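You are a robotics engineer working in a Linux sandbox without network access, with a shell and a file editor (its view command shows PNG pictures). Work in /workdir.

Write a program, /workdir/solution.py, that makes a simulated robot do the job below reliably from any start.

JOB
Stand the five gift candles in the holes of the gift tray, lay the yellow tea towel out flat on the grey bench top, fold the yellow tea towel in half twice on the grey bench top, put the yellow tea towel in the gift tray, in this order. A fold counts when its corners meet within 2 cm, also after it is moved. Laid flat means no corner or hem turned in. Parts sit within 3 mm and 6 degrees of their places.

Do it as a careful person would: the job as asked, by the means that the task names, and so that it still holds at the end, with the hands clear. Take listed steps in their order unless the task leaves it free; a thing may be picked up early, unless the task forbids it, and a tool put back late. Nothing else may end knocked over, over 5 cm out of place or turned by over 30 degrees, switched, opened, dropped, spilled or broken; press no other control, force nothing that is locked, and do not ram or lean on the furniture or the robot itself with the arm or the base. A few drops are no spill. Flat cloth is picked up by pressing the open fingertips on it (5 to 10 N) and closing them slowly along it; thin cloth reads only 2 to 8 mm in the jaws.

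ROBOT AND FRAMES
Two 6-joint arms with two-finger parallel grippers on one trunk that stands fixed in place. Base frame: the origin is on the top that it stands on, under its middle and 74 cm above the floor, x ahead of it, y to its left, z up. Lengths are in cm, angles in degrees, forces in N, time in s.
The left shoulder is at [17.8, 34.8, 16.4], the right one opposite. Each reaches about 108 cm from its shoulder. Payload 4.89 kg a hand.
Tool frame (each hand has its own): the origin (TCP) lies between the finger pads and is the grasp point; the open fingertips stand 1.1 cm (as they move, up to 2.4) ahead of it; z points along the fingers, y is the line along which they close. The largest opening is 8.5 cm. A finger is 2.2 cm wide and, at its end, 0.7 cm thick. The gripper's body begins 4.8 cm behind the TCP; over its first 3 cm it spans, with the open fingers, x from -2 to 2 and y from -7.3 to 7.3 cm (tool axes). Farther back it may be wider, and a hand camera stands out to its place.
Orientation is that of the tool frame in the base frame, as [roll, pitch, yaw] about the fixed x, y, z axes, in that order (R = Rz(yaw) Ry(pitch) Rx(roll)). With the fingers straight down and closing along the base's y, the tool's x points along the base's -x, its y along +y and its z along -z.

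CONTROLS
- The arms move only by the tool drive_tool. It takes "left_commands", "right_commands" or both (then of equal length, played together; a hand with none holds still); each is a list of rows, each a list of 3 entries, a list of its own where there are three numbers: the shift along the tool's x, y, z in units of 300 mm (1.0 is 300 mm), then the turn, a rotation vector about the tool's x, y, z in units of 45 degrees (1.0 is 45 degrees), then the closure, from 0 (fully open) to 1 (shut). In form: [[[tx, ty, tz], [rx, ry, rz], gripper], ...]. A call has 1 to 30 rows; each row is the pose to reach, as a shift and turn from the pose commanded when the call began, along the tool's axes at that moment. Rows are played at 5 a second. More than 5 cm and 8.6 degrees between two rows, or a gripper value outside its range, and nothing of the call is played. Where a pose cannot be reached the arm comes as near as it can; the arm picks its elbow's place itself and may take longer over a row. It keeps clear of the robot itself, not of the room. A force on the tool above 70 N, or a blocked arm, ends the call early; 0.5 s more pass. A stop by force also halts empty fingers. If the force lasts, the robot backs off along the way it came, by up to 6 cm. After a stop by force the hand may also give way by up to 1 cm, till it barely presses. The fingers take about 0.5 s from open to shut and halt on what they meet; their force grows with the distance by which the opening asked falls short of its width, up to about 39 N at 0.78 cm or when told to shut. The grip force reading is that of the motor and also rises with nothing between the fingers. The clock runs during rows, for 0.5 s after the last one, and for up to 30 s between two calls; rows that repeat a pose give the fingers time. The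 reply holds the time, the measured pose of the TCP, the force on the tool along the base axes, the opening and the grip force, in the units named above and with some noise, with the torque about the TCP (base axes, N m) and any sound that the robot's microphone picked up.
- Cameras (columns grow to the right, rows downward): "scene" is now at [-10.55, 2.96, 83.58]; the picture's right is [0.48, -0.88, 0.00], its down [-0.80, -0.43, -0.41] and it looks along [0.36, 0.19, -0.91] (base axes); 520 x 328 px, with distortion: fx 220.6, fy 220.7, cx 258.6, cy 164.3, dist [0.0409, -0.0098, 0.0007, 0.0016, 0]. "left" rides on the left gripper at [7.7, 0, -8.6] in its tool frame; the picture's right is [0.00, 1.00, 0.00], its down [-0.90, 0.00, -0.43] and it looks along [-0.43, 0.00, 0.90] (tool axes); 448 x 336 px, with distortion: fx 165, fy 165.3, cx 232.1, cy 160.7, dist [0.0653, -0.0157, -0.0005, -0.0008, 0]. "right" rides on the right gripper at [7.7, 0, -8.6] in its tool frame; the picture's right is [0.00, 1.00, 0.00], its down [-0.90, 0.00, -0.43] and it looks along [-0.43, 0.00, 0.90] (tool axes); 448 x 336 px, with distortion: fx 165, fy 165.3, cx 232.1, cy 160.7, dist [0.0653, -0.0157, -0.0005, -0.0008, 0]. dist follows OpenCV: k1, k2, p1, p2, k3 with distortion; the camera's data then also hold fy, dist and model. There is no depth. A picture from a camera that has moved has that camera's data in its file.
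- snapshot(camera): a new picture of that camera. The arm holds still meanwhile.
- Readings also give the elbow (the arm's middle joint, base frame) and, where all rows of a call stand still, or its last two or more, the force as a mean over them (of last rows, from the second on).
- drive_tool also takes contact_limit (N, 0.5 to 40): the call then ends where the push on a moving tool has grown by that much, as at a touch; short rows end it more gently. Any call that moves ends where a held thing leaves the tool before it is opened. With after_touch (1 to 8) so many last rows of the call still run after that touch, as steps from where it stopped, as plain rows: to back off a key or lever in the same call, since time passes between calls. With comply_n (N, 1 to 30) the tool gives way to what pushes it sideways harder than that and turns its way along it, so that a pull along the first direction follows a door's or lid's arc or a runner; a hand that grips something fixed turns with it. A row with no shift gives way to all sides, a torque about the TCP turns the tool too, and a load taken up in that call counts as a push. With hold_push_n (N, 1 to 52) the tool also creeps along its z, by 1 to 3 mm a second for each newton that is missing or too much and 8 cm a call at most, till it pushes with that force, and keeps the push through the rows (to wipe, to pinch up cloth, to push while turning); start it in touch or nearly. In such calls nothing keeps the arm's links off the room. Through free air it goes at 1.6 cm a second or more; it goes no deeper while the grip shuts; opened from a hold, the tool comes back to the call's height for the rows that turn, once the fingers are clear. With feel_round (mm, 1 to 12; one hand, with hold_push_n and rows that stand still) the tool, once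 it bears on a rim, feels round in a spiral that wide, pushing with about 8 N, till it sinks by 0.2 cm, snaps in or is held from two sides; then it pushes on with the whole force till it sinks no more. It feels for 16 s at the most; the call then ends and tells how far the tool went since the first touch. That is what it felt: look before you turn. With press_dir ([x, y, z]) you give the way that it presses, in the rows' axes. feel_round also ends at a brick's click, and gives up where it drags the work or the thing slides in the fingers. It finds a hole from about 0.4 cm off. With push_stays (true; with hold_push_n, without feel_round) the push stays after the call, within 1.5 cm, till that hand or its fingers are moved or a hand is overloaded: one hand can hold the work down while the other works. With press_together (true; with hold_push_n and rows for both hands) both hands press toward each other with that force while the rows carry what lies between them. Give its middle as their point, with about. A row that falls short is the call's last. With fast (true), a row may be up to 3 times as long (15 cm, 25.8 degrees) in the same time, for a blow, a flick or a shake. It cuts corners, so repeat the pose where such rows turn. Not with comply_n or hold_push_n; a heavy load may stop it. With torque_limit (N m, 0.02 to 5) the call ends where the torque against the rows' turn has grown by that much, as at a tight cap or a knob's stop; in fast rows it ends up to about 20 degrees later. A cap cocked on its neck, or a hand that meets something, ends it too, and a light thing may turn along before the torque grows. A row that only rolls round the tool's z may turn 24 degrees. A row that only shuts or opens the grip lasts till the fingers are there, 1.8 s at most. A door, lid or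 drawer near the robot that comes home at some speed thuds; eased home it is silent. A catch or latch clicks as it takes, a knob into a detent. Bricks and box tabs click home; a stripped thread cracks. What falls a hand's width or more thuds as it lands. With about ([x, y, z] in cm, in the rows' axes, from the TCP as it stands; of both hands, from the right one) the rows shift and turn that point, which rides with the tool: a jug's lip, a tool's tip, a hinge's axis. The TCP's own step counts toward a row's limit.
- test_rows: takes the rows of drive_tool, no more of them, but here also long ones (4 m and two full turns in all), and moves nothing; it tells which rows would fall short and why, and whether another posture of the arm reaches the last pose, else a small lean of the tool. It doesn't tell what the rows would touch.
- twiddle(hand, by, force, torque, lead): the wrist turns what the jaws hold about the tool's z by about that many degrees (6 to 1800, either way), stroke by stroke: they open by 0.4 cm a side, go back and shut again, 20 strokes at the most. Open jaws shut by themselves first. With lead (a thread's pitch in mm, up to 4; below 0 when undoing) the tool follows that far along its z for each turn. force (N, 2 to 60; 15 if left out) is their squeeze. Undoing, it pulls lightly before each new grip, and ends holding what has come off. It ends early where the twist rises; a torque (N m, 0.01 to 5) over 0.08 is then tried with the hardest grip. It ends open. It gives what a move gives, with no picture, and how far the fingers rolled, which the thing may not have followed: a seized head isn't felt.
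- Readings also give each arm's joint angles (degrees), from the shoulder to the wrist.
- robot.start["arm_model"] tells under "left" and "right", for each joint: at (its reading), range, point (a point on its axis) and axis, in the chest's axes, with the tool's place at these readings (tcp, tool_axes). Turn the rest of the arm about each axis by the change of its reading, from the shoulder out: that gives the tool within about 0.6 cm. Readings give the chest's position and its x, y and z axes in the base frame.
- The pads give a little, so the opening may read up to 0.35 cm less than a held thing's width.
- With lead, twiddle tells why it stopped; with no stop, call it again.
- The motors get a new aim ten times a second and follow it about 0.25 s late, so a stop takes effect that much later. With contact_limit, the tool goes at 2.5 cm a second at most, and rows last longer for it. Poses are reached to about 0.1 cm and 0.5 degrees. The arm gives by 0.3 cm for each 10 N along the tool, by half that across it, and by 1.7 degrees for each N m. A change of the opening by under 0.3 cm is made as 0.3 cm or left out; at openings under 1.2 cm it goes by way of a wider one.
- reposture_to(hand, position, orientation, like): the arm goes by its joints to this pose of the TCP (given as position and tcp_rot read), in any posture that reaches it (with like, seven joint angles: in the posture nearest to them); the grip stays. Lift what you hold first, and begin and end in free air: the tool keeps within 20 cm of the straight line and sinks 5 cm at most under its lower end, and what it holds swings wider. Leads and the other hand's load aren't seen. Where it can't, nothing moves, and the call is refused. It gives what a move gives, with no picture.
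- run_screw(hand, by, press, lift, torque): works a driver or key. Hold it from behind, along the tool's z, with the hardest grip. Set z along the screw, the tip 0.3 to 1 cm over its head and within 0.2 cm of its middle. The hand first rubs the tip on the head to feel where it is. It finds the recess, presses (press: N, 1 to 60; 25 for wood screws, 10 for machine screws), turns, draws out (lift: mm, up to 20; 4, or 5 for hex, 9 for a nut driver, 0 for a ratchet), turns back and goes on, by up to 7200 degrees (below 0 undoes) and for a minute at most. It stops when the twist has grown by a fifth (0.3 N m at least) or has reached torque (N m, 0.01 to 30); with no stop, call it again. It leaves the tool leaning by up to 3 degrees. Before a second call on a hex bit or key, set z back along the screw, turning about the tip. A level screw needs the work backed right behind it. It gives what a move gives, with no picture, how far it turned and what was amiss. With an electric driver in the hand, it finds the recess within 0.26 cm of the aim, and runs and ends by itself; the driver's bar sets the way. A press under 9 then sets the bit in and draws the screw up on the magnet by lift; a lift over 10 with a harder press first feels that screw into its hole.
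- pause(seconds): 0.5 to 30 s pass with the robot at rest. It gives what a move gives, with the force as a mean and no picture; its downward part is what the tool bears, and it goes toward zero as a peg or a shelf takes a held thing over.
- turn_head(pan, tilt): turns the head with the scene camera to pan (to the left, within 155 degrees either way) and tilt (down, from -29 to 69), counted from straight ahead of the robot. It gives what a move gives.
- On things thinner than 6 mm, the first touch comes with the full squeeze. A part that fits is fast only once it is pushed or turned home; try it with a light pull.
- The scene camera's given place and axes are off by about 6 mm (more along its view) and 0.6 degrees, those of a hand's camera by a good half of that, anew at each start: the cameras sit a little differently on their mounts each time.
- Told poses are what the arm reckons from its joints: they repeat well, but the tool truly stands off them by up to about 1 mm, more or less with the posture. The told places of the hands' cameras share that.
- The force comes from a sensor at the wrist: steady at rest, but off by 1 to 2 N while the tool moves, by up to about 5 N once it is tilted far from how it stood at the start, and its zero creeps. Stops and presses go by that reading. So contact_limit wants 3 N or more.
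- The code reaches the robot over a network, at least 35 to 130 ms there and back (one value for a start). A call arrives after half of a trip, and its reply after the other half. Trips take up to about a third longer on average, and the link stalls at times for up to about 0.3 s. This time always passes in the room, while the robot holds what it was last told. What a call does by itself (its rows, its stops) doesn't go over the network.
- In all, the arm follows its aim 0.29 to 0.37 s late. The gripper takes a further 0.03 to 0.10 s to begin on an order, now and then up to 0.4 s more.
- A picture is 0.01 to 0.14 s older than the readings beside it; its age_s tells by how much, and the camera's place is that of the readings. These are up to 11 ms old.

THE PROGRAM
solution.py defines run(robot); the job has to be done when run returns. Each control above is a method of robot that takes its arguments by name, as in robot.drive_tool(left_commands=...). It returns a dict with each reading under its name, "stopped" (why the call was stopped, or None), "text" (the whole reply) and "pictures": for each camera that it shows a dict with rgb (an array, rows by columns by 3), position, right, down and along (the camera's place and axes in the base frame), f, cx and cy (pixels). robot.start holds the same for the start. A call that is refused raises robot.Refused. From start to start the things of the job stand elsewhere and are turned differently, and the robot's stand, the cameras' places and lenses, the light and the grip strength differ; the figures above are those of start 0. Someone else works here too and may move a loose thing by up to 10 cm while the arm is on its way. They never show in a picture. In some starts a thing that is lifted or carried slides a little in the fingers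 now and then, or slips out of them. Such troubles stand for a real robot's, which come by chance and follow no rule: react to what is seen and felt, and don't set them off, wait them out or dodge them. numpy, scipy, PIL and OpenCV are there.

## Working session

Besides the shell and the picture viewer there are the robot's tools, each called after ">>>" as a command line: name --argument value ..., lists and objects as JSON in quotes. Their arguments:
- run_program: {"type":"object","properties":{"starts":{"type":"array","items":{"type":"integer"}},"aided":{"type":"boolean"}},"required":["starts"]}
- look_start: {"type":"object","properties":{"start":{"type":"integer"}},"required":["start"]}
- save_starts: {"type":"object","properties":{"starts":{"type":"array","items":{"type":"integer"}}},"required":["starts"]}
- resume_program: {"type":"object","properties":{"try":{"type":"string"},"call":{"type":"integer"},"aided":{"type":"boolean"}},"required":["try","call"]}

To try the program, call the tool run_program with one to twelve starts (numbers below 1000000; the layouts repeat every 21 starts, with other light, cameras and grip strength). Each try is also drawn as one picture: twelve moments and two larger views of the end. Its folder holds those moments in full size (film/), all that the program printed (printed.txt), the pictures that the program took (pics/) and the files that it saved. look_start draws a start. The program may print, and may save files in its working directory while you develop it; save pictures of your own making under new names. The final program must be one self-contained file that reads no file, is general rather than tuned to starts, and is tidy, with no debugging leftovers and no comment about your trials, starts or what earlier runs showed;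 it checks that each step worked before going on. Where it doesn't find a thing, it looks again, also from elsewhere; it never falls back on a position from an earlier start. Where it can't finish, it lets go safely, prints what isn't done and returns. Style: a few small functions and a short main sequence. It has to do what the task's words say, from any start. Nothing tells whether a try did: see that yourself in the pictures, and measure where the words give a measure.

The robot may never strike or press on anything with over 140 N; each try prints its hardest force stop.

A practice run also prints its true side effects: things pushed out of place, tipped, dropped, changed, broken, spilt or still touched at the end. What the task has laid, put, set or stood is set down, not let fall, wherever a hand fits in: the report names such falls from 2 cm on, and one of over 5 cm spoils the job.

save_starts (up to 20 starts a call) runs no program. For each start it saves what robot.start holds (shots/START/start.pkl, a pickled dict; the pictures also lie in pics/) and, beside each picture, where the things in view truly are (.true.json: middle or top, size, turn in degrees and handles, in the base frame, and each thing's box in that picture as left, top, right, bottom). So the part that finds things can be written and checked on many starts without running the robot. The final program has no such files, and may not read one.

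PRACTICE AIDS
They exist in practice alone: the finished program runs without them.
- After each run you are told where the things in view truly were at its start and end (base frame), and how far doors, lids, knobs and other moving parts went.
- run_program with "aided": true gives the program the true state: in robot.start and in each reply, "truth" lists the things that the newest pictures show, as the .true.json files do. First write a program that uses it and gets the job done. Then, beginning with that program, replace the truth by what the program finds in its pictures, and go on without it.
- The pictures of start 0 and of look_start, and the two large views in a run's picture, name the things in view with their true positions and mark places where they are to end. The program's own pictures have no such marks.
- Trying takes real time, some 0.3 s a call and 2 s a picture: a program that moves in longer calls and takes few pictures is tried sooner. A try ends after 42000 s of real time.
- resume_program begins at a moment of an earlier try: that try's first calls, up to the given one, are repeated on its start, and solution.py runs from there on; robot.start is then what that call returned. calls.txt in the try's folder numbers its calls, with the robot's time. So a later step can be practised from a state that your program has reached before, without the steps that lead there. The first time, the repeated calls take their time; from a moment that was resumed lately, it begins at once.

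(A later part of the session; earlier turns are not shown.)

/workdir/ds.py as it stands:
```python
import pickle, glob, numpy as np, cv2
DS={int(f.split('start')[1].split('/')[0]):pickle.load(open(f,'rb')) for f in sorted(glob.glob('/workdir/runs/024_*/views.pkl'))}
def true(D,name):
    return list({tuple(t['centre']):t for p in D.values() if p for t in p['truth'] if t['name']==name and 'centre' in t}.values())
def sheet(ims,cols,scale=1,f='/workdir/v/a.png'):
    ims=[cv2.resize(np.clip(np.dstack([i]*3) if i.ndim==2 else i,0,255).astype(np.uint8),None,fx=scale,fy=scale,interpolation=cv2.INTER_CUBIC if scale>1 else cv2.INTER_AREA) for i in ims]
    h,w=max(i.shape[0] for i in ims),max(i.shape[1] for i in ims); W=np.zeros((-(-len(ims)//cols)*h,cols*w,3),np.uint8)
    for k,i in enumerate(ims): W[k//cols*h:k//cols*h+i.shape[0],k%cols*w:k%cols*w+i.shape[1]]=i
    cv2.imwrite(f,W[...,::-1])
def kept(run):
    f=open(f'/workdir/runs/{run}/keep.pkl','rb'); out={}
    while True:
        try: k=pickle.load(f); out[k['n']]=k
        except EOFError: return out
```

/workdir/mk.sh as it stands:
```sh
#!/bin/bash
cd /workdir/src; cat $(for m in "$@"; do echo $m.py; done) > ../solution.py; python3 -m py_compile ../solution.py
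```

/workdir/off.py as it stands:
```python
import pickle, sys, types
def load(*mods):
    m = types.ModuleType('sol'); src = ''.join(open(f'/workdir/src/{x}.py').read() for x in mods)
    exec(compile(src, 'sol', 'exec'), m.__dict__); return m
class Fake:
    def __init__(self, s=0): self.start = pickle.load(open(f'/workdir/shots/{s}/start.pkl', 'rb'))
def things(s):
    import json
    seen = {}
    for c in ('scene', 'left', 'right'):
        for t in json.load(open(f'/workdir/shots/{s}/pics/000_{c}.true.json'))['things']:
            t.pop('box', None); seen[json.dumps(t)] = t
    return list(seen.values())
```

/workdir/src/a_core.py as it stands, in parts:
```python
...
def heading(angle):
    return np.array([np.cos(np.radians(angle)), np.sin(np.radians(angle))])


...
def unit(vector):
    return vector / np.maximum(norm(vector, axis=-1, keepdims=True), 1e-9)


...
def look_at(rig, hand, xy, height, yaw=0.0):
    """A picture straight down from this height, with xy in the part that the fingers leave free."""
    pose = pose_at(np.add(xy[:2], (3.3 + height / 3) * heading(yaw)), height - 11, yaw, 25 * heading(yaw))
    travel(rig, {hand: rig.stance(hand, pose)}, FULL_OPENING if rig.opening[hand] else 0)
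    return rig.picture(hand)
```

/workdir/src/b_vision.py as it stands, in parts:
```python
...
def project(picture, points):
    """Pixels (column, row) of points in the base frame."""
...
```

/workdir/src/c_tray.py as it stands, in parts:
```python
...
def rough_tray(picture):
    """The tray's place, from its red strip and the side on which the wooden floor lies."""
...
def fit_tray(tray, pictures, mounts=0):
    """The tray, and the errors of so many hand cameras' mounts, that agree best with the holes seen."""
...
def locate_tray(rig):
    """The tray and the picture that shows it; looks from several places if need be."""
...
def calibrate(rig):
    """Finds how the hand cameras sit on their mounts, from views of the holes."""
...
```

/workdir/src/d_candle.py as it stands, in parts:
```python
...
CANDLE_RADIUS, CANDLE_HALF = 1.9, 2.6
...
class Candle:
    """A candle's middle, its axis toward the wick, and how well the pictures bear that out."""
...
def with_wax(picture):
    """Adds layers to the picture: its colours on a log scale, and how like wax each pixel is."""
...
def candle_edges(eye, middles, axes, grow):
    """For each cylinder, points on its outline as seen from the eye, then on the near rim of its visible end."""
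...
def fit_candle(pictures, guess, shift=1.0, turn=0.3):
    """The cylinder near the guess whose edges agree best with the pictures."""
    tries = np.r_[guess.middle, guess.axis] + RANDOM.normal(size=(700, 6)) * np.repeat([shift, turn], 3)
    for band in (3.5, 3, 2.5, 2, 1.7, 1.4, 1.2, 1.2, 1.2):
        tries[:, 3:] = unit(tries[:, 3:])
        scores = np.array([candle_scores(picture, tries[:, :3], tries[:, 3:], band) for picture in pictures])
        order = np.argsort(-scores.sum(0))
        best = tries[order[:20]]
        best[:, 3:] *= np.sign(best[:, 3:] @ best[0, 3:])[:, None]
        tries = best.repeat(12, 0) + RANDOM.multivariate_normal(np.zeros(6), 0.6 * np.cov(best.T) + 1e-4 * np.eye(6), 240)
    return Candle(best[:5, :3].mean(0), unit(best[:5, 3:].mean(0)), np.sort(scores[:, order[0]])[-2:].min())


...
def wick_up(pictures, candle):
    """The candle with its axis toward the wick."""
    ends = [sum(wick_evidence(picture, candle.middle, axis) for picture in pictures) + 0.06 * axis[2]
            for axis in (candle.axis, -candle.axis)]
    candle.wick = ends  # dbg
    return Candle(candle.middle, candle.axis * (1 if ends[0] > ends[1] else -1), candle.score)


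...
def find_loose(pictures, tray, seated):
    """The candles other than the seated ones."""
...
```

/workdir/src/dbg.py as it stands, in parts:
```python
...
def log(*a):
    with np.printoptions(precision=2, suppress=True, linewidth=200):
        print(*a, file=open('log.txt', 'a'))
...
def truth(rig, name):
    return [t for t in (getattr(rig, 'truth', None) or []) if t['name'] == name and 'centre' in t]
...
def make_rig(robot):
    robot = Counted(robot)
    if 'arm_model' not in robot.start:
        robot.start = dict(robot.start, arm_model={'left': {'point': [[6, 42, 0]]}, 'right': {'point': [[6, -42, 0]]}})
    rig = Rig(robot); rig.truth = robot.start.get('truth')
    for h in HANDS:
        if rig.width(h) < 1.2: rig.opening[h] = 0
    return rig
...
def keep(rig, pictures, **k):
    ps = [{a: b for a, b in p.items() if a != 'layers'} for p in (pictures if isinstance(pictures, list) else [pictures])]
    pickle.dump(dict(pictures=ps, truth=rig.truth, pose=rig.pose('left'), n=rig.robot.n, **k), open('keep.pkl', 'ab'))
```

>>> run_program --starts '[24,26,27,29,30,31,34]' --aided true

```text
start 24: the program ran to its end; ended at 69 s after 43 calls; force stops 0; side effects: none; picture: runs/026_start24/film.png
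truly, at the start (base frame, cm): gift tray middle [29.6, 10.3, 1.5], turned 60.0 degrees; gift candle middle [50.9, 46.9, 3.5], turned 97.0 degrees; gift candle middle [44.4, 37.1, 1.9], turned 2.0 degrees; gift candle middle [37.7, 53.0, 1.9], turned 4.0 degrees; gift candle middle [32.2, 36.6, 1.9], turned -173.0 degrees; gift candle middle [17.4, 30.1, 1.9], turned 87.0 degrees; yellow tea towel middle [35.6, -19.3, 2.1], its own corners [[24.1, -24.8, 0.1], [31.1, -18.0, 0.1], [35.5, -11.6, 4.8], [52.5, -25.8, 0.2]], 24% lying open; grey bench top top [15.7, -10.4, 0.0], turned -90.0 degrees; gift tray top [28.2, 7.7, 0.5], turned 60.0 degrees; tealight pack middle [49.2, -46.8, 1.0], turned 93.0 degrees; birthday candle pack middle [41.4, -46.8, 0.9], turned 93.0 degrees; matchbox middle [33.8, -46.8, 0.8], turned 93.0 degrees; green mailer right inner wall middle [39.5, -58.6, 0.2], turned to 0.0 degrees (shut 90.0, open 0.0); green mailer right front ear middle [48.6, -66.7, 0.2], turned to -0.0 degrees (shut 90.0, open 0.0); green mailer right wall top middle [39.5, -62.1, 0.2], turned to 0.0 degrees (shut 90.0, open 0.0)
truly, at the end (base frame, cm): gift tray middle [29.6, 10.3, 1.5], turned 60.0 degrees; gift candle middle [50.9, 46.9, 3.5], turned 97.0 degrees; gift candle middle [44.4, 37.1, 1.9], turned 2.0 degrees; gift candle middle [37.7, 53.0, 1.9], turned 4.0 degrees; gift candle middle [32.2, 36.6, 1.9], turned -173.0 degrees; gift candle middle [17.4, 30.1, 1.9], turned 87.0 degrees; yellow tea towel middle [35.6, -19.3, 2.1], its own corners [[24.1, -24.8, 0.1], [31.1, -18.0, 0.1], [35.5, -11.6, 4.8], [52.5, -25.8, 0.2]], 24% lying open; grey bench top top [15.7, -10.4, 0.0], turned -90.0 degrees; gift tray top [28.2, 7.7, 0.5], turned 60.0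 degrees; candle board middle [37.4, 45.3, 0.5], turned 97.0 degrees; tealight pack middle [49.2, -46.8, 1.0], turned 93.0 degrees; birthday candle pack middle [41.4, -46.8, 0.9], turned 93.0 degrees; green mailer right inner wall middle [39.5, -58.6, 0.2], turned to 0.0 degrees (shut 90.0, open 0.0); green mailer right wall top middle [39.5, -62.1, 0.2], turned to 0.0 degrees (shut 90.0, open 0.0); matchbox middle [33.8, -46.8, 0.8], turned 93.0 degrees; green mailer right front ear middle [48.6, -66.7, 0.2], turned to -0.0 degrees (shut 90.0, open 0.0)
truly, parts that move: green mailer right inner wall turns from 90 (shut) to 0 (open) degrees: 0 at the start, 0 to 0 on the way, 0 at the end; green mailer right front ear turns from 90 (shut) to 0 (open) degrees: -0 at the start, -0 to -0 on the way, -0 at the end; green mailer right wall top turns from 90 (shut) to 0 (open) degrees: 0 at the start, 0 to 0 on the way, 0 at the end; green mailer right outer wall turns from 90 (shut) to 0 (open) degrees: -0 at the start, -0 to -0 on the way, -0 at the end; green mailer front wall turns from 90 (shut) to 0 (open) degrees: 0 at the start, 0 to 0 on the way, 0 at the end

start 26: the program ran to its end; ended at 72 s after 43 calls; force stops 0; side effects: none; picture: runs/026_start26/film.png
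truly, at the start (base frame, cm): gift tray middle [33.3, 17.2, 1.5], turned -178.0 degrees; gift candle middle [46.8, 50.5, 1.9], turned -2.0 degrees; gift candle middle [39.4, 40.5, 3.5], turned -92.0 degrees; gift candle middle [33.9, 42.6, 3.5], turned 86.0 degrees; gift candle middle [25.1, 40.6, 3.5], turned 159.0 degrees; gift candle middle [19.0, 51.4, 1.9], turned -2.0 degrees; yellow tea towel middle [31.8, -11.0, 2.0], its own corners [[21.5, -17.0, 0.1], [27.8, -9.6, 0.1], [29.3, -3.1, 2.0], [48.8, -14.4, 0.1]], 23% lying open; grey bench top top [15.7, -10.4, 0.0], turned -90.0 degrees; gift tray top [36.2, 17.3, 0.5], turned -178.0 degrees; tealight pack middle [49.2, -46.8, 1.0], turned 93.0 degrees; birthday candle pack middle [41.4, -46.8, 0.9], turned 93.0 degrees; green t-shirt middle [15.7, 69.3, 3.6], its own corners (two of the hem, then the upper outer ends) [[23.6, 69.0, 0.3], [16.1, 67.1, 0.2], [13.8, 79.3, 0.1], [21.6, 62.2, 0.3]], the middle of its top edge [6.3, 74.6, 0.2], 18% lying open; candle board middle [33.9, 42.6, 0.5], turned 86.0 degrees; matchbox middle [33.8, -46.8, 0.8], turned 93.0 degrees; green mailer right inner wall middle [39.5, -58.6, 0.2], turned to 0.0 degrees (shut 90.0, open 0.0); green mailer right front ear middle [48.6, -66.7, 0.2], turned to -0.0 degrees (shut 90.0, open 0.0)
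truly, at the end (base frame, cm): gift tray middle [33.3, 17.2, 1.5], turned -178.0 degrees; gift candle middle [39.4, 40.5, 3.5], turned -92.0 degrees; gift candle middle [33.9, 42.6, 3.5], turned 86.0 degrees; gift candle middle [25.1, 40.6, 3.5], turned 159.0 degrees; gift candle middle [19.0, 51.4, 1.9], turned -2.0 degrees; yellow tea towel middle [31.8, -11.0, 2.0], its own corners [[21.5, -17.0, 0.1], [27.8, -9.6, 0.1], [29.3, -3.1, 2.0], [48.8, -14.4, 0.1]], 23% lying open; grey bench top top [15.7, -10.4, 0.0], turned -90.0 degrees; gift tray top [36.2, 17.3, 0.5], turned -178.0 degrees; green t-shirt middle [15.7, 69.3, 3.6], its own corners (two of the hem, then the upper outer ends) [[23.6, 69.0, 0.3], [16.1, 67.1, 0.2], [13.8, 79.3, 0.1], [21.6, 62.2, 0.3]], the middle of its top edge [6.3, 74.6, 0.2], 18% lying open; tealight pack middle [49.2, -46.8, 1.0], turned 93.0 degrees; birthday candle pack middle [41.4, -46.8, 0.9], turned 93.0 degrees; candle board middle [33.9, 42.6, 0.5], turned 86.0 degrees; green mailer right inner wall middle [39.5, -58.6, 0.2], turned to 0.0 degrees (shut 90.0, open 0.0); green mailer right wall top middle [39.5, -62.1, 0.2], turned to 0.0 degrees (shut 90.0, open 0.0); matchbox middle [33.8, -46.8, 0.8], turned 93.0 degrees; green mailer right front ear middle [48.6, -66.7, 0.2], turned to -0.0 degrees (shut 90.0, open 0.0)
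truly, parts that move: green mailer right inner wall turns from 90 (shut) to 0 (open) degrees: 0 at the start, 0 to 0 on the way, 0 at the end; green mailer right front ear turns from 90 (shut) to 0 (open) degrees: -0 at the start, -0 to -0 on the way, -0 at the end; green mailer right outer wall turns from 90 (shut) to 0 (open) degrees: -0 at the start, -0 to -0 on the way, -0 at the end; green mailer right back ear turns from 90 (shut) to 0 (open) degrees: 0 at the start, 0 to 0 on the way, 0 at the end; green mailer front wall turns from 90 (shut) to 0 (open) degrees: 0 at the start, 0 to 0 on the way, 0 at the end; green mailer right lid wing turns from 90 (shut) to 0 (open) degrees: 0 at the start, 0 to 0 on the way, 0 at the end; green mailer back wall turns from 90 (shut) to 0 (open) degrees: -0 at the start, -0 to -0 on the way, -0 at the end; green mailer right wall top turns from 90 (shut) to 0 (open) degrees: 0 at the start, 0 to 0 on the way, 0 at the end

start 27: the program ran to its end; ended at 73 s after 43 calls; force stops 0; side effects: none; picture: runs/026_start27/film.png
truly, at the start (base frame, cm): gift tray middle [37.3, 15.5, 1.5], turned 95.0 degrees; gift candle middle [42.9, 35.3, 1.9], turned 177.0 degrees; gift candle middle [42.4, 51.8, 1.9], turned -179.0 degrees; gift candle middle [51.2, 36.0, 1.9], turned 3.0 degrees; gift candle middle [30.2, 35.4, 1.9], turned -180.0 degrees; gift candle middle [23.5, 50.9, 1.9], turned -178.0 degrees; yellow tea towel middle [29.6, -11.5, 2.3], its own corners [[20.3, -20.0, 0.1], [23.5, -11.5, 0.1], [22.3, -5.9, 0.1], [47.2, -12.1, 0.1]], 23% lying open; grey bench top top [15.7, -10.4, 0.0], turned -90.0 degrees; gift tray top [37.6, 12.6, 0.5], turned 95.0 degrees; tealight pack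 middle [49.2, -46.8, 1.0], turned 93.0 degrees; birthday candle pack middle [41.4, -46.8, 0.9], turned 93.0 degrees; green t-shirt middle [15.7, 69.3, 3.6], its own corners (two of the hem, then the upper outer ends) [[23.6, 69.0, 0.3], [16.1, 67.1, 0.2], [13.8, 79.3, 0.1], [21.6, 62.2, 0.3]], the middle of its top edge [6.3, 74.6, 0.2], 18% lying open
truly, at the end (base frame, cm): gift tray middle [37.3, 15.5, 1.5], turned 95.0 degrees; gift candle middle [42.9, 35.3, 1.9], turned 177.0 degrees; gift candle middle [42.4, 51.8, 1.9], turned -179.0 degrees; gift candle middle [51.2, 36.0, 1.9], turned 3.0 degrees; gift candle middle [30.2, 35.4, 1.9], turned -180.0 degrees; gift candle middle [23.5, 50.9, 1.9], turned -178.0 degrees; yellow tea towel middle [29.6, -11.5, 2.3], its own corners [[20.3, -20.0, 0.1], [23.5, -11.5, 0.1], [22.3, -5.9, 0.1], [47.2, -12.1, 0.1]], 23% lying open; grey bench top top [15.7, -10.4, 0.0], turned -90.0 degrees; gift tray top [37.6, 12.6, 0.5], turned 95.0 degrees; green t-shirt middle [15.7, 69.3, 3.6], its own corners (two of the hem, then the upper outer ends) [[23.6, 69.0, 0.3], [16.1, 67.1, 0.2], [13.8, 79.3, 0.1], [21.6, 62.2, 0.3]], the middle of its top edge [6.3, 74.6, 0.2], 18% lying open; candle board middle [36.1, 43.8, 0.5], turned 91.0 degrees; tealight pack middle [49.2, -46.8, 1.0], turned 93.0 degrees; birthday candle pack middle [41.4, -46.8, 0.9], turned 93.0 degrees; green mailer right inner wall middle [39.5, -58.6, 0.2], turned to 0.0 degrees (shut 90.0, open 0.0); green mailer right wall top middle [39.5, -62.1, 0.2], turned to 0.0 degrees (shut 90.0, open 0.0); matchbox middle [33.8, -46.8, 0.8], turned 93.0 degrees
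truly, parts that move: green mailer right inner wall turns from 90 (shut) to 0 (open) degrees: 0 at the start, 0 to 0 on the way, 0 at the end; green mailer right wall top turns from 90 (shut) to 0 (open) degrees: 0 at the start, 0 to 0 on the way, 0 at the end; green mailer right front ear turns from 90 (shut) to 0 (open) degrees: -0 at the start, -0 to -0 on the way, -0 at the end; green mailer right outer wall turns from 90 (shut) to 0 (open) degrees: -0 at the start, -0 to -0 on the way, -0 at the end; green mailer right lid wing turns from 90 (shut) to 0 (open) degrees: 0 at the start, 0 to 0 on the way, 0 at the end; green mailer back wall turns from 90 (shut) to 0 (open) degrees: -0 at the start, -0 to -0 on the way, -0 at the end

start 29: the program ran to its end; ended at 69 s after 43 calls; force stops 0; side effects: none; picture: runs/026_start29/film.png
truly, at the start (base frame, cm): gift tray middle [32.8, 16.5, 1.5], turned 13.0 degrees; gift candle middle [50.1, 51.8, 1.9], turned -178.0 degrees; gift candle middle [43.3, 44.2, 3.5], turned 92.0 degrees; gift candle middle [32.6, 36.3, 1.9], turned -172.0 degrees; gift candle middle [33.3, 46.9, 3.5], turned 30.0 degrees; gift candle middle [18.8, 44.8, 3.0], turned 76.0 degrees; yellow tea towel middle [39.0, -12.2, 1.9], its own corners [[27.7, -14.7, 0.1], [35.7, -9.7, 0.1], [36.9, -3.5, 0.1], [51.8, -25.4, 0.1]], 25% lying open; grey bench top top [15.7, -10.3, 0.0], turned -90.0 degrees; gift tray top [29.9, 15.8, 0.5], turned 13.0 degrees; green t-shirt middle [15.6, 69.3, 3.6], its own corners (two of the hem, then the upper outer ends) [[23.6, 69.0, 0.3], [16.1, 67.1, 0.2], [13.8, 79.3, 0.1], [21.6, 62.2, 0.3]], the middle of its top edge [6.3, 74.7, 0.2], 18% lying open; tealight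 pack middle [49.2, -46.8, 1.0], turned 93.0 degrees; candle board middle [36.5, 44.0, 0.5], turned 92.0 degrees; birthday candle pack middle [41.4, -46.8, 0.9], turned 93.0 degrees
truly, at the end (base frame, cm): gift tray middle [32.8, 16.5, 1.5], turned 13.0 degrees; gift candle middle [43.3, 44.2, 3.5], turned 92.0 degrees; gift candle middle [32.6, 36.3, 1.9], turned -172.0 degrees; gift candle middle [33.3, 46.9, 3.5], turned 30.0 degrees; gift candle middle [18.8, 44.8, 3.0], turned 76.0 degrees; yellow tea towel middle [39.0, -12.2, 1.9], its own corners [[27.7, -14.7, 0.1], [35.7, -9.7, 0.1], [36.9, -3.5, 0.1], [51.8, -25.4, 0.1]], 25% lying open; grey bench top top [15.7, -10.3, 0.0], turned -90.0 degrees; gift tray top [29.9, 15.8, 0.5], turned 13.0 degrees; candle board middle [36.5, 44.0, 0.5], turned 92.0 degrees; tealight pack middle [49.2, -46.8, 1.0], turned 93.0 degrees; birthday candle pack middle [41.4, -46.8, 0.9], turned 93.0 degrees; green t-shirt middle [15.6, 69.3, 3.6], its own corners (two of the hem, then the upper outer ends) [[23.6, 69.0, 0.3], [16.1, 67.1, 0.2], [13.8, 79.3, 0.1], [21.6, 62.2, 0.3]], the middle of its top edge [6.3, 74.7, 0.2], 18% lying open; green mailer right inner wall middle [39.5, -58.6, 0.2], turned to 0.0 degrees (shut 90.0, open 0.0); green mailer right wall top middle [39.5, -62.1, 0.2], turned to 0.0 degrees (shut 90.0, open 0.0); matchbox middle [33.8, -46.8, 0.8], turned 93.0 degrees; green mailer right front ear middle [48.6, -66.7, 0.2], turned to -0.0 degrees (shut 90.0, open 0.0)
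truly, parts that move: green mailer right inner wall turns from 90 (shut) to 0 (open) degrees: 0 at the start, 0 to 0 on the way, 0 at the end; green mailer right wall top turns from 90 (shut) to 0 (open) degrees: 0 at the start, 0 to 0 on the way, 0 at the end; green mailer right front ear turns from 90 (shut) to 0 (open) degrees: -0 at the start, -0 to -0 on the way, -0 at the end; green mailer right outer wall turns from 90 (shut) to 0 (open) degrees: -0 at the start, -0 to -0 on the way, -0 at the end; green mailer right back ear turns from 90 (shut) to 0 (open) degrees: 0 at the start, 0 to 0 on the way, 0 at the end; green mailer right lid wing turns from 90 (shut) to 0 (open) degrees: 0 at the start, 0 to 0 on the way, 0 at the end; green mailer back wall turns from 90 (shut) to 0 (open) degrees: -0 at the start, -0 to -0 on the way, -0 at the end

start 30: the program ran to its end; ended at 71 s after 43 calls; force stops 0; side effects: none; picture: runs/026_start30/film.png
truly, at the start (base frame, cm): gift tray middle [33.4, 17.9, 1.5], turned 13.0 degrees; gift candle middle [38.5, 52.5, 1.9], turned 4.0 degrees; gift candle middle [41.4, 38.8, 3.1], turned 169.0 degrees; gift candle middle [28.2, 37.3, 1.9], turned -177.0 degrees; gift candle middle [30.1, 46.8, 3.5], turned 93.0 degrees; yellow tea towel middle [33.7, -16.8, 2.0], its own corners [[23.5, -23.9, 0.1], [28.8, -15.7, 0.1], [29.3, -8.9, 0.8], [51.0, -20.7, 0.1]], 23% lying open; grey bench top top [15.7, -10.4, 0.0], turned -90.0 degrees; gift tray top [30.6, 17.2, 0.5], turned 13.0 degrees; candle board middle [35.5, 44.2, 0.5], turned 90.0 degrees; tealight pack middle [49.2, -46.8, 1.0], turned 93.0 degrees; birthday candle pack middle [41.4, -46.8, 0.9], turned 93.0 degrees
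truly, at the end (base frame, cm): gift tray middle [33.4, 17.9, 1.5], turned 13.0 degrees; gift candle middle [38.5, 52.5, 1.9], turned 4.0 degrees; gift candle middle [41.4, 38.8, 3.1], turned 169.0 degrees; gift candle middle [28.2, 37.3, 1.9], turned -177.0 degrees; gift candle middle [30.1, 46.8, 3.5], turned 93.0 degrees; gift candle middle [22.8, 53.2, 1.9], turned -8.0 degrees; yellow tea towel middle [33.7, -16.8, 2.0], its own corners [[23.5, -23.9, 0.1], [28.8, -15.7, 0.1], [29.3, -8.9, 0.8], [51.0, -20.7, 0.1]], 23% lying open; grey bench top top [15.7, -10.4, 0.0], turned -90.0 degrees; gift tray top [30.6, 17.2, 0.5], turned 13.0 degrees; green t-shirt middle [15.7, 69.3, 3.6], its own corners (two of the hem, then the upper outer ends) [[23.6, 69.0, 0.3], [16.1, 67.1, 0.2], [13.8, 79.3, 0.1], [21.6, 62.2, 0.3]], the middle of its top edge [6.3, 74.6, 0.2], 18% lying open; tealight pack middle [49.2, -46.8, 1.0], turned 93.0 degrees; birthday candle pack middle [41.4, -46.8, 0.9], turned 93.0 degrees; candle board middle [35.5, 44.2, 0.5], turned 90.0 degrees; green mailer right inner wall middle [39.5, -58.6, 0.2], turned to 0.0 degrees (shut 90.0, open 0.0); green mailer right wall top middle [39.5, -62.1, 0.2], turned to 0.0 degrees (shut 90.0, open 0.0); matchbox middle [33.8, -46.8, 0.8], turned 93.0 degrees
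truly, parts that move: green mailer right inner wall turns from 90 (shut) to 0 (open) degrees: 0 at the start, 0 to 0 on the way, 0 at the end; green mailer right wall top turns from 90 (shut) to 0 (open) degrees: 0 at the start, 0 to 0 on the way, 0 at the end; green mailer right front ear turns from 90 (shut) to 0 (open) degrees: -0 at the start, -0 to -0 on the way, -0 at the end; green mailer right outer wall turns from 90 (shut) to 0 (open) degrees: -0 at the start, -0 to -0 on the way, -0 at the end; green mailer right back ear turns from 90 (shut) to 0 (open) degrees: 0 at the start, 0 to 0 on the way, 0 at the end

start 31: the program ran to its end; ended at 68 s after 43 calls; force stops 0; side effects: none; picture: runs/026_start31/film.png
truly, at the start (base frame, cm): gift tray middle [26.8, 16.3, 1.5], turned 12.0 degrees; gift candle middle [48.6, 44.0, 3.5], turned 86.0 degrees; gift candle middle [41.8, 52.4, 1.9], turned -7.0 degrees; gift candle middle [37.2, 38.1, 3.0], turned -165.0 degrees; gift candle middle [17.5, 56.4, 1.9], turned -115.0 degrees; yellow tea towel middle [40.4, -10.0, 2.1], its own corners [[28.6, -13.4, 0.1], [36.1, -7.0, 0.1], [37.3, -2.3, 0.1], [55.2, -20.2, 0.1]], 25% lying open; grey bench top top [15.7, -10.4, 0.0], turned -90.0 degrees; gift tray top [23.9, 15.7, 0.5], turned 12.0 degrees; candle board middle [35.0, 44.9, 0.5], turned 86.0 degrees
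truly, at the end (base frame, cm): gift tray middle [26.8, 16.3, 1.5], turned 12.0 degrees; gift candle middle [48.6, 44.0, 3.5], turned 86.0 degrees; gift candle middle [41.8, 52.4, 1.9], turned -7.0 degrees; gift candle middle [37.2, 38.1, 3.0], turned -165.0 degrees; gift candle middle [30.1, 42.2, 3.5], turned -142.0 degrees; gift candle middle [17.5, 56.4, 1.9], turned -115.0 degrees; yellow tea towel middle [40.4, -10.0, 2.1], its own corners [[28.6, -13.4, 0.1], [36.1, -7.0, 0.1], [37.3, -2.3, 0.1], [55.2, -20.2, 0.1]], 25% lying open; grey bench top top [15.7, -10.4, 0.0], turned -90.0 degrees; gift tray top [23.9, 15.7, 0.5], turned 12.0 degrees; green t-shirt middle [15.7, 69.3, 3.6], its own corners (two of the hem, then the upper outer ends) [[23.6, 69.0, 0.3], [16.1, 67.1, 0.2], [13.8, 79.3, 0.1], [21.6, 62.2, 0.3]], the middle of its top edge [6.3, 74.6, 0.2], 18% lying open; tealight pack middle [49.2, -46.8, 1.0], turned 93.0 degrees; birthday candle pack middle [41.4, -46.8, 0.9], turned 93.0 degrees; green mailer right inner wall middle [39.5, -58.6, 0.2], turned to 0.0 degrees (shut 90.0, open 0.0); green mailer right wall top middle [39.5, -62.1, 0.2], turned to 0.0 degrees (shut 90.0, open 0.0); matchbox middle [33.8, -46.8, 0.8], turned 93.0 degrees; candle board middle [35.0, 44.9, 0.5], turned 86.0 degrees
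truly, parts that move: green mailer right inner wall turns from 90 (shut) to 0 (open) degrees: 0 at the start, 0 to 0 on the way, 0 at the end; green mailer right wall top turns from 90 (shut) to 0 (open) degrees: 0 at the start, 0 to 0 on the way, 0 at the end

start 34: the program ran to its end; ended at 68 s after 43 calls; force stops 0; side effects: none; picture: runs/026_start34/film.png
truly, at the start (base frame, cm): gift tray middle [33.1, 18.2, 1.5], turned 107.0 degrees; gift candle middle [50.0, 41.5, 3.5], turned -55.0 degrees; gift candle middle [41.6, 52.8, 1.9], turned 1.0 degrees; gift candle middle [35.5, 44.2, 3.5], turned 90.0 degrees; gift candle middle [28.7, 44.2, 3.5], turned 90.0 degrees; yellow tea towel middle [35.2, -13.9, 1.9], its own corners [[23.8, -19.1, 0.1], [30.4, -12.2, 0.1], [30.7, -6.3, 0.1], [53.3, -19.6, 0.1]], 26% lying open; grey bench top top [15.7, -10.4, 0.0], turned -90.0 degrees; gift tray top [34.0, 15.4, 0.5], turned 107.0 degrees; candle board middle [35.5, 44.2, 0.5], turned 90.0 degrees; tealight pack middle [49.2, -46.8, 1.0], turned 93.0 degrees; birthday candle pack middle [41.4, -46.8, 0.9], turned 93.0 degrees; matchbox middle [33.8, -46.8, 0.8], turned 93.0 degrees
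truly, at the end (base frame, cm): gift tray middle [33.1, 18.2, 1.5], turned 107.0 degrees; gift candle middle [41.6, 52.8, 1.9], turned 1.0 degrees; gift candle middle [35.5, 44.2, 3.5], turned 90.0 degrees; gift candle middle [28.7, 44.2, 3.5], turned 90.0 degrees; gift candle middle [17.3, 51.8, 1.9], turned 27.0 degrees; yellow tea towel middle [35.2, -13.9, 1.9], its own corners [[23.8, -19.1, 0.1], [30.4, -12.2, 0.1], [30.7, -6.3, 0.1], [53.3, -19.6, 0.1]], 26% lying open; grey bench top top [15.7, -10.4, 0.0], turned -90.0 degrees; gift tray top [34.0, 15.4, 0.5], turned 107.0 degrees; green t-shirt middle [15.7, 69.3, 3.6], its own corners (two of the hem, then the upper outer ends) [[23.6, 69.0, 0.3], [16.1, 67.1, 0.2], [13.8, 79.3, 0.1], [21.6, 62.2, 0.3]], the middle of its top edge [6.3, 74.6, 0.2], 18% lying open; tealight pack middle [49.2, -46.8, 1.0], turned 93.0 degrees; birthday candle pack middle [41.4, -46.8, 0.9], turned 93.0 degrees; green mailer right inner wall middle [39.5, -58.6, 0.2], turned to 0.0 degrees (shut 90.0, open 0.0); candle board middle [35.5, 44.2, 0.5], turned 90.0 degrees; matchbox middle [33.8, -46.8, 0.8], turned 93.0 degrees; green mailer right wall top middle [39.5, -62.1, 0.2], turned to 0.0 degrees (shut 90.0, open 0.0); green mailer right front ear middle [48.6, -66.7, 0.2], turned to -0.0 degrees (shut 90.0, open 0.0)
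truly, parts that move: green mailer right inner wall turns from 90 (shut) to 0 (open) degrees: 0 at the start, 0 to 0 on the way, 0 at the end; green mailer right wall top turns from 90 (shut) to 0 (open) degrees: 0 at the start, 0 to 0 on the way, 0 at the end; green mailer right front ear turns from 90 (shut) to 0 (open) degrees: -0 at the start, -0 to -0 on the way, -0 at the end; green mailer right outer wall turns from 90 (shut) to 0 (open) degrees: -0 at the start, -0 to -0 on the way, -0 at the end; green mailer right lid wing turns from 90 (shut) to 0 (open) degrees: 0 at the start, 0 to 0 on the way, 0 at the end; green mailer lid turns from 90 (shut) to 0 (open) degrees: -0 at the start, -0 to -0 on the way, -0 at the end
```

```bash
cd /workdir && grep -h FAILED runs/026*/log.txt; cat > /tmp/s3.py <<'E'
import sys,time,glob,os; sys.path.insert(0,'/workdir'); os.chdir('/tmp')
from ds import *
from numpy.linalg import norm
import off
np.set_printoptions(precision=2,suppress=True,linewidth=200)
m=off.load('a_core','dbg','b_vision','c_tray','d_candle'); m.log=print
ims=[];E1=[];E2=[]
for r in sorted(glob.glob('/workdir/runs/026*')):
    K=list(kept(r.split('/')[-1]).values()); ps=[m.with_wax(p) for p in K[0]['pictures']]
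    tray=m.fit_tray(m.rough_tray(ps[0]),ps)[0]; t0=time.time()
    cs=m.find_loose(ps,tray,[]); out=[f'{time.time()-t0:.1f}s']
    for k in K[1:]:
        t=k['target']; c=min(cs,key=lambda c:norm(c.middle-t['centre'])); c=m.wick_up(ps,c)
        cl=[m.with_wax(p) for p in k['pictures']]; w=m.wick_up(cl+ps,m.fit_candle(cl,c,0.4,0.2))
        E1.append([*(c.middle-t['centre']),min(c.tilt,180-c.tilt)-t['tilt']]);E2.append([*(w.middle-t['centre']),w.tilt-t['tilt']])
        out.append(f"{norm(E1[-1][:3]):.2f}>{norm(E2[-1][:3]):.2f} {c.tilt:.0f}>{w.tilt:.0f}:{t['tilt']} s{w.score:.2f}"+(f" w{max(w.wick)-min(w.wick) if 0 else 0:.0f}{'' if c.axis@w.axis>0 else 'FLIP'}" if t['tilt']>5 else '')+' |')
        if t['tilt']>5:
            p=max(cl,key=lambda p:m.unit(p['position']-w.middle)@w.axis); im=cv2.resize(p['rgb'],None,fx=3,fy=3,interpolation=cv2.INTER_CUBIC)
            for q in m.project(p,m.candle_edges(p['position'],w.middle[None],w.axis[None],0)[0]): cv2.circle(im,(int(q[0]*3+1.5),int(q[1]*3+1.5)),1,(255,0,0),-1)
            q=m.project(p,w.middle+4.2*w.axis)*3; cv2.circle(im,(int(q[0]),int(q[1])),3,(0,255,0),-1)
            q=(m.project(p,w.middle)*3).astype(int); ims.append(im[max(0,q[1]-110):q[1]+110,q[0]-110:q[0]+110])
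    print(r[-2:],*out)
for E in E1,E2: print(np.mean(E,0),np.std(E,0))
sheet(ims,8,0.85)
E
python3 /tmp/s3.py
```

```text
  scores [0.87 0.85 0.84 0.82 0.78 0.39]
24 3.6s 0.36>0.20 5>2:0 s0.64 | 0.70>0.16 79>83:90 s0.68 w0 | 0.14>0.25 115>102:90 s0.77 w0 | 0.45>0.22 86>82:90 s0.73 w0 | 0.79>0.07 62>90:90 s0.82 w0 |
  scores [0.9  0.89 0.87 0.87 0.86 0.47 0.38]
26 3.7s 0.24>0.15 105>103:90 s0.74 w0 | 0.32>0.15 4>2:0 s0.55 | 0.36>0.10 5>3:0 s0.58 | 0.26>0.17 4>2:0 s0.56 | 0.26>0.18 140>88:90 s0.63 w0FLIP |
  scores [0.89 0.87 0.87 0.81 0.76 0.45]
27 3.5s 1.83>1.51 27>27:90 s0.58 w0 | 0.11>0.19 88>103:90 s0.76 w0 | 0.52>0.10 72>90:90 s0.70 w0 | 0.78>0.51 45>118:90 s0.66 w0FLIP | 0.14>0.42 40>58:90 s0.65 w0 |
  scores [0.9  0.89 0.88 0.84 0.8  0.37 0.36]
29 4.2s 0.35>0.14 90>102:90 s0.70 w0 | 0.37>0.14 4>2:0 s0.57 | 0.40>0.35 138>48:90 s0.62 w0FLIP | 0.41>0.17 4>3:0 s0.69 | 0.41>0.17 15>19:20 s0.54 w0 |
  scores [0.89 0.87 0.87 0.86 0.85 0.44]
30 3.9s 0.28>0.33 101>104:90 s0.75 w0 | 0.64>0.42 45>44:46 s0.85 w0 | 0.48>0.07 44>109:90 s0.69 w0FLIP | 0.48>0.16 6>2:0 s0.78 | 0.33>0.26 60>104:90 s0.72 w0 |
  scores [0.9  0.89 0.87 0.87 0.84 0.62 0.57]
31 3.8s 0.18>0.14 2>2:0 s0.61 | 0.10>0.12 90>104:90 s0.71 w0 | 0.69>0.51 52>51:54 s0.81 w0 | 0.40>0.26 2>1:0 s0.43 | 0.42>0.19 90>91:90 s0.75 w0 |
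  scores [0.9  0.87 0.85 0.85 0.8  0.44 0.36]
34 3.5s 0.44>0.09 1>2:0 s0.61 | 0.20>0.27 104>103:90 s0.77 w0 | 0.26>0.13 3>2:0 s0.64 | 0.32>0.09 5>1:0 s0.56 | 0.39>0.17 110>93:90 s0.85 w0 |
[ -0.06  -0.18   0.21 -12.71] [ 0.16  0.13  0.38 19.75]
[ 0.02 -0.12  0.07  0.51] [ 0.06  0.13  0.28 16.47]
```

View /workdir/v/a.png

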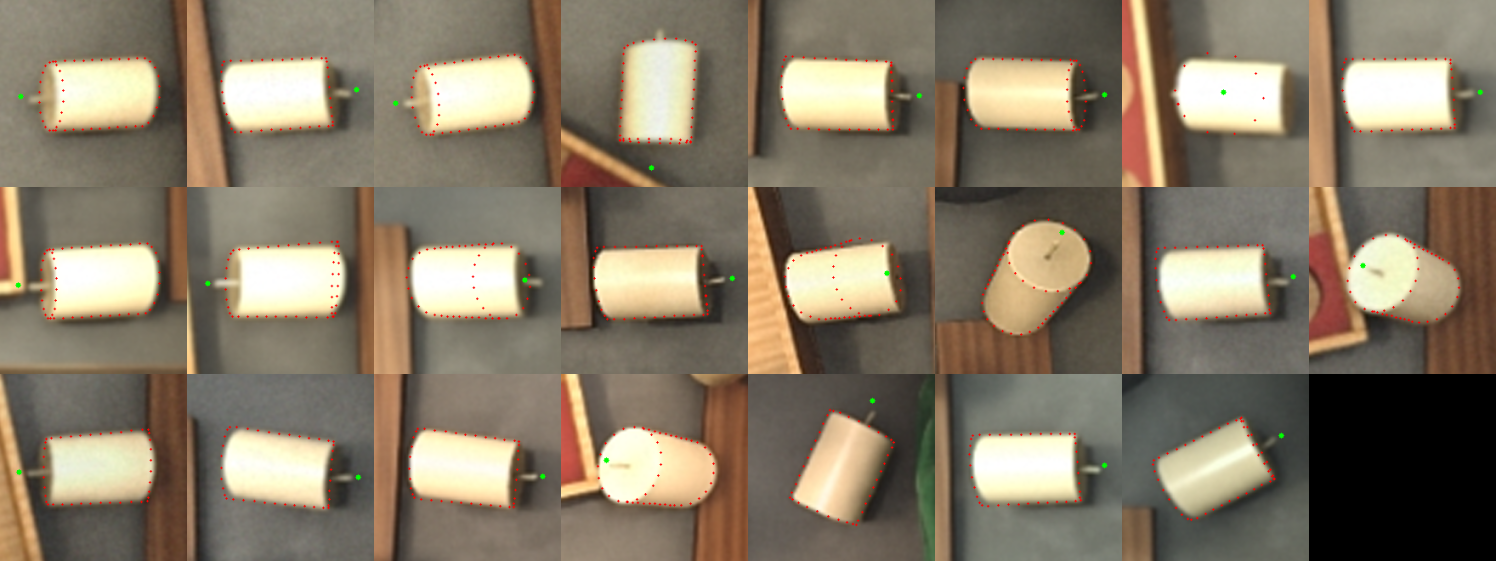

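```bash
cd /workdir && python3 - <<'E'
p='src/d_candle.py'; s=open(p).read()
s=s.replace('''        tries[:, 3:] = unit(tries[:, 3:])
''','''        tries[:, 3:] = unit(tries[:, 3:])
        tries[:, 2] = tries[:, 2].clip(CANDLE_HALF * abs(tries[:, 5]) + CANDLE_RADIUS * norm(tries[:, 3:5], axis=1))
''')
open(p,'w').write(s)
E
python3 /tmp/s3.py | grep -v scores; cat > /tmp/s4.py <<'E'
import sys,time,glob,os; sys.path.insert(0,'/workdir'); os.chdir('/tmp')
from ds import *
from numpy.linalg import norm
import off
np.set_printoptions(precision=2,suppress=True,linewidth=200)
m=off.load('a_core','dbg','b_vision','c_tray','d_candle')
ims=[];D=[]
for r in sorted(glob.glob('/workdir/runs/026*')):
    for k in list(kept(r.split('/')[-1]).values())[1:]:
        t=k['target']; cl=[m.with_wax(p) for p in k['pictures']]
        if t['tilt']==0: D.append((cl,m.Candle(np.array(t['centre']),m.UP)))
        if t['tilt']==90: D.append((cl,m.Candle(np.array(t['centre']),np.r_[m.heading(t['yaw']+90),0])))
print(t)
for R,H in ((1.9,2.6),(1.9,2.5),(1.9,2.45),(1.85,2.5),(1.85,2.45),(1.8,2.45)):
    m.CANDLE_RADIUS,m.CANDLE_HALF=R,H; out=[]
    for tilt in 0,90:
        F=[(m.fit_candle(cl,c,0.3,0.1),c) for cl,c in D if abs(c.tilt-tilt)<1]
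        E=np.array([[*(w.middle-c.middle),np.degrees(np.arccos(abs(w.axis@c.axis))),w.score] for w,c in F]); out+=[E.mean(0),E.std(0)]
    print(R,H,*out)
E
python3 /tmp/s4.py
```

```text
24 3.5s 0.34>0.15 6>2:0 s0.64 | 0.72>0.21 78>85:90 s0.67 w0 | 0.60>0.41 100>99:90 s0.74 w0 | 1.37>0.96 50>113:90 s0.55 w0FLIP | 1.13>0.10 57>89:90 s0.82 w0 |
26 4.0s 0.21>0.15 88>91:90 s0.70 w0 | 0.32>0.14 3>2:0 s0.56 | 0.35>0.13 5>3:0 s0.57 | 0.27>0.14 5>1:0 s0.55 | 1.74>1.40 35>17:90 s0.54 w0 |
27 4.1s 1.60>1.66 27>26:90 s0.56 w0 | 0.59>0.23 102>94:90 s0.66 w0 | 0.99>0.16 67>91:90 s0.68 w0 | 1.77>1.58 33>26:90 s0.55 w0 | 1.74>1.71 30>27:90 s0.56 w0 |
29 3.7s 0.30>0.07 89>90:90 s0.62 w0 | 0.36>0.16 4>3:0 s0.58 | 1.45>1.43 30>27:90 s0.42 w0 | 0.41>0.19 4>3:0 s0.69 | 0.39>0.12 16>18:20 s0.47 w0 |
30 3.6s 0.45>0.29 84>92:90 s0.66 w0 | 0.23>0.12 43>44:46 s0.78 w0 | 1.59>1.40 32>155:90 s0.58 w0FLIP | 0.47>0.15 5>2:0 s0.78 | 1.74>1.44 43>36:90 s0.52 w0 |
31 3.8s 0.30>0.15 1>1:0 s0.61 | 0.19>0.12 88>91:90 s0.68 w0 | 0.15>0.16 50>48:54 s0.69 w0 | 0.55>0.19 6>1:0 s0.45 | 0.46>0.14 88>90:90 s0.74 w0 |
34 3.6s 0.31>0.18 1>2:0 s0.59 | 1.35>0.46 41>99:90 s0.69 w0FLIP | 0.26>0.12 3>2:0 s0.64 | 0.30>0.09 5>1:0 s0.57 | 0.68>0.13 103>91:90 s0.82 w0 |
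[  0.1   -0.2    0.63 -16.31] [ 0.3   0.19  0.52 24.04]
[ 0.07 -0.08  0.36 -7.38] [ 0.11  0.29  0.53 28.06]
{'name': 'gift candle', 'centre': [17.3, 51.8, 1.9], 'size': [3.8, 3.8, 5.2], 'yaw': 27.0, 'tilt': 90, 'foot_top_z': [-0.4, 4.2]}
1.9 2.6 [ 0.01 -0.12  0.03  2.    0.6 ] [0.06 0.04 0.08 0.59 0.08] [ 0.04 -0.1   0.16  3.06  0.68] [0.06 0.07 0.11 2.66 0.07]
1.9 2.5 [ 0.01 -0.11  0.09  2.07  0.62] [0.06 0.03 0.09 0.62 0.08] [ 0.05 -0.09  0.25  5.84  0.76] [0.06 0.05 0.1  2.69 0.06]
1.9 2.45 [ 0.01 -0.12  0.13  2.28  0.63] [0.06 0.03 0.07 0.75 0.08] [ 0.06 -0.09  0.27  6.46  0.79] [0.05 0.06 0.1  2.56 0.06]
1.85 2.5 [ 0.02 -0.14  0.13  2.46  0.64] [0.06 0.04 0.11 0.72 0.08] [ 0.07 -0.09  0.28  7.44  0.78] [0.06 0.06 0.11 2.93 0.06]
1.85 2.45 [ 0.01 -0.14  0.14  2.39  0.65] [0.06 0.04 0.11 0.78 0.08] [ 0.06 -0.08  0.3   7.73  0.8 ] [0.06 0.06 0.09 2.38 0.07]
1.8 2.45 [ 0.02 -0.17  0.13  2.53  0.62] [0.07 0.04 0.11 0.78 0.08] [ 0.08 -0.09  0.34  7.79  0.78] [0.05 0.06 0.11 2.19 0.06]
```

```bash
cd /workdir && cat > src/x10.py <<'E'
def run(robot):
    rig = make_rig(robot)
    calibrate(rig); log('mount', rig.mount)
    tray, overview = locate_tray(rig)
    ps = [overview, look_at(rig, 'left', (24, 46), 44, -80), look_at(rig, 'left', (34, 44), 47)]
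    keep(rig, ps, kind='survey'); T = truth(rig, 'gift candle')
    for t in T:
        c = np.array(t['centre'])
        try:
            ps = [look_at(rig, 'left', np.clip(c[:2], 5, 56) + d, 26) for d in ((-5, -8), (-5, 8), (6, 0))]
            keep(rig, ps, kind='close', target=t)
        except Failed as e: log('FAILED', e, c)
E
./mk.sh a_core dbg b_vision c_tray d_candle x10
```

```text
(no output)
```

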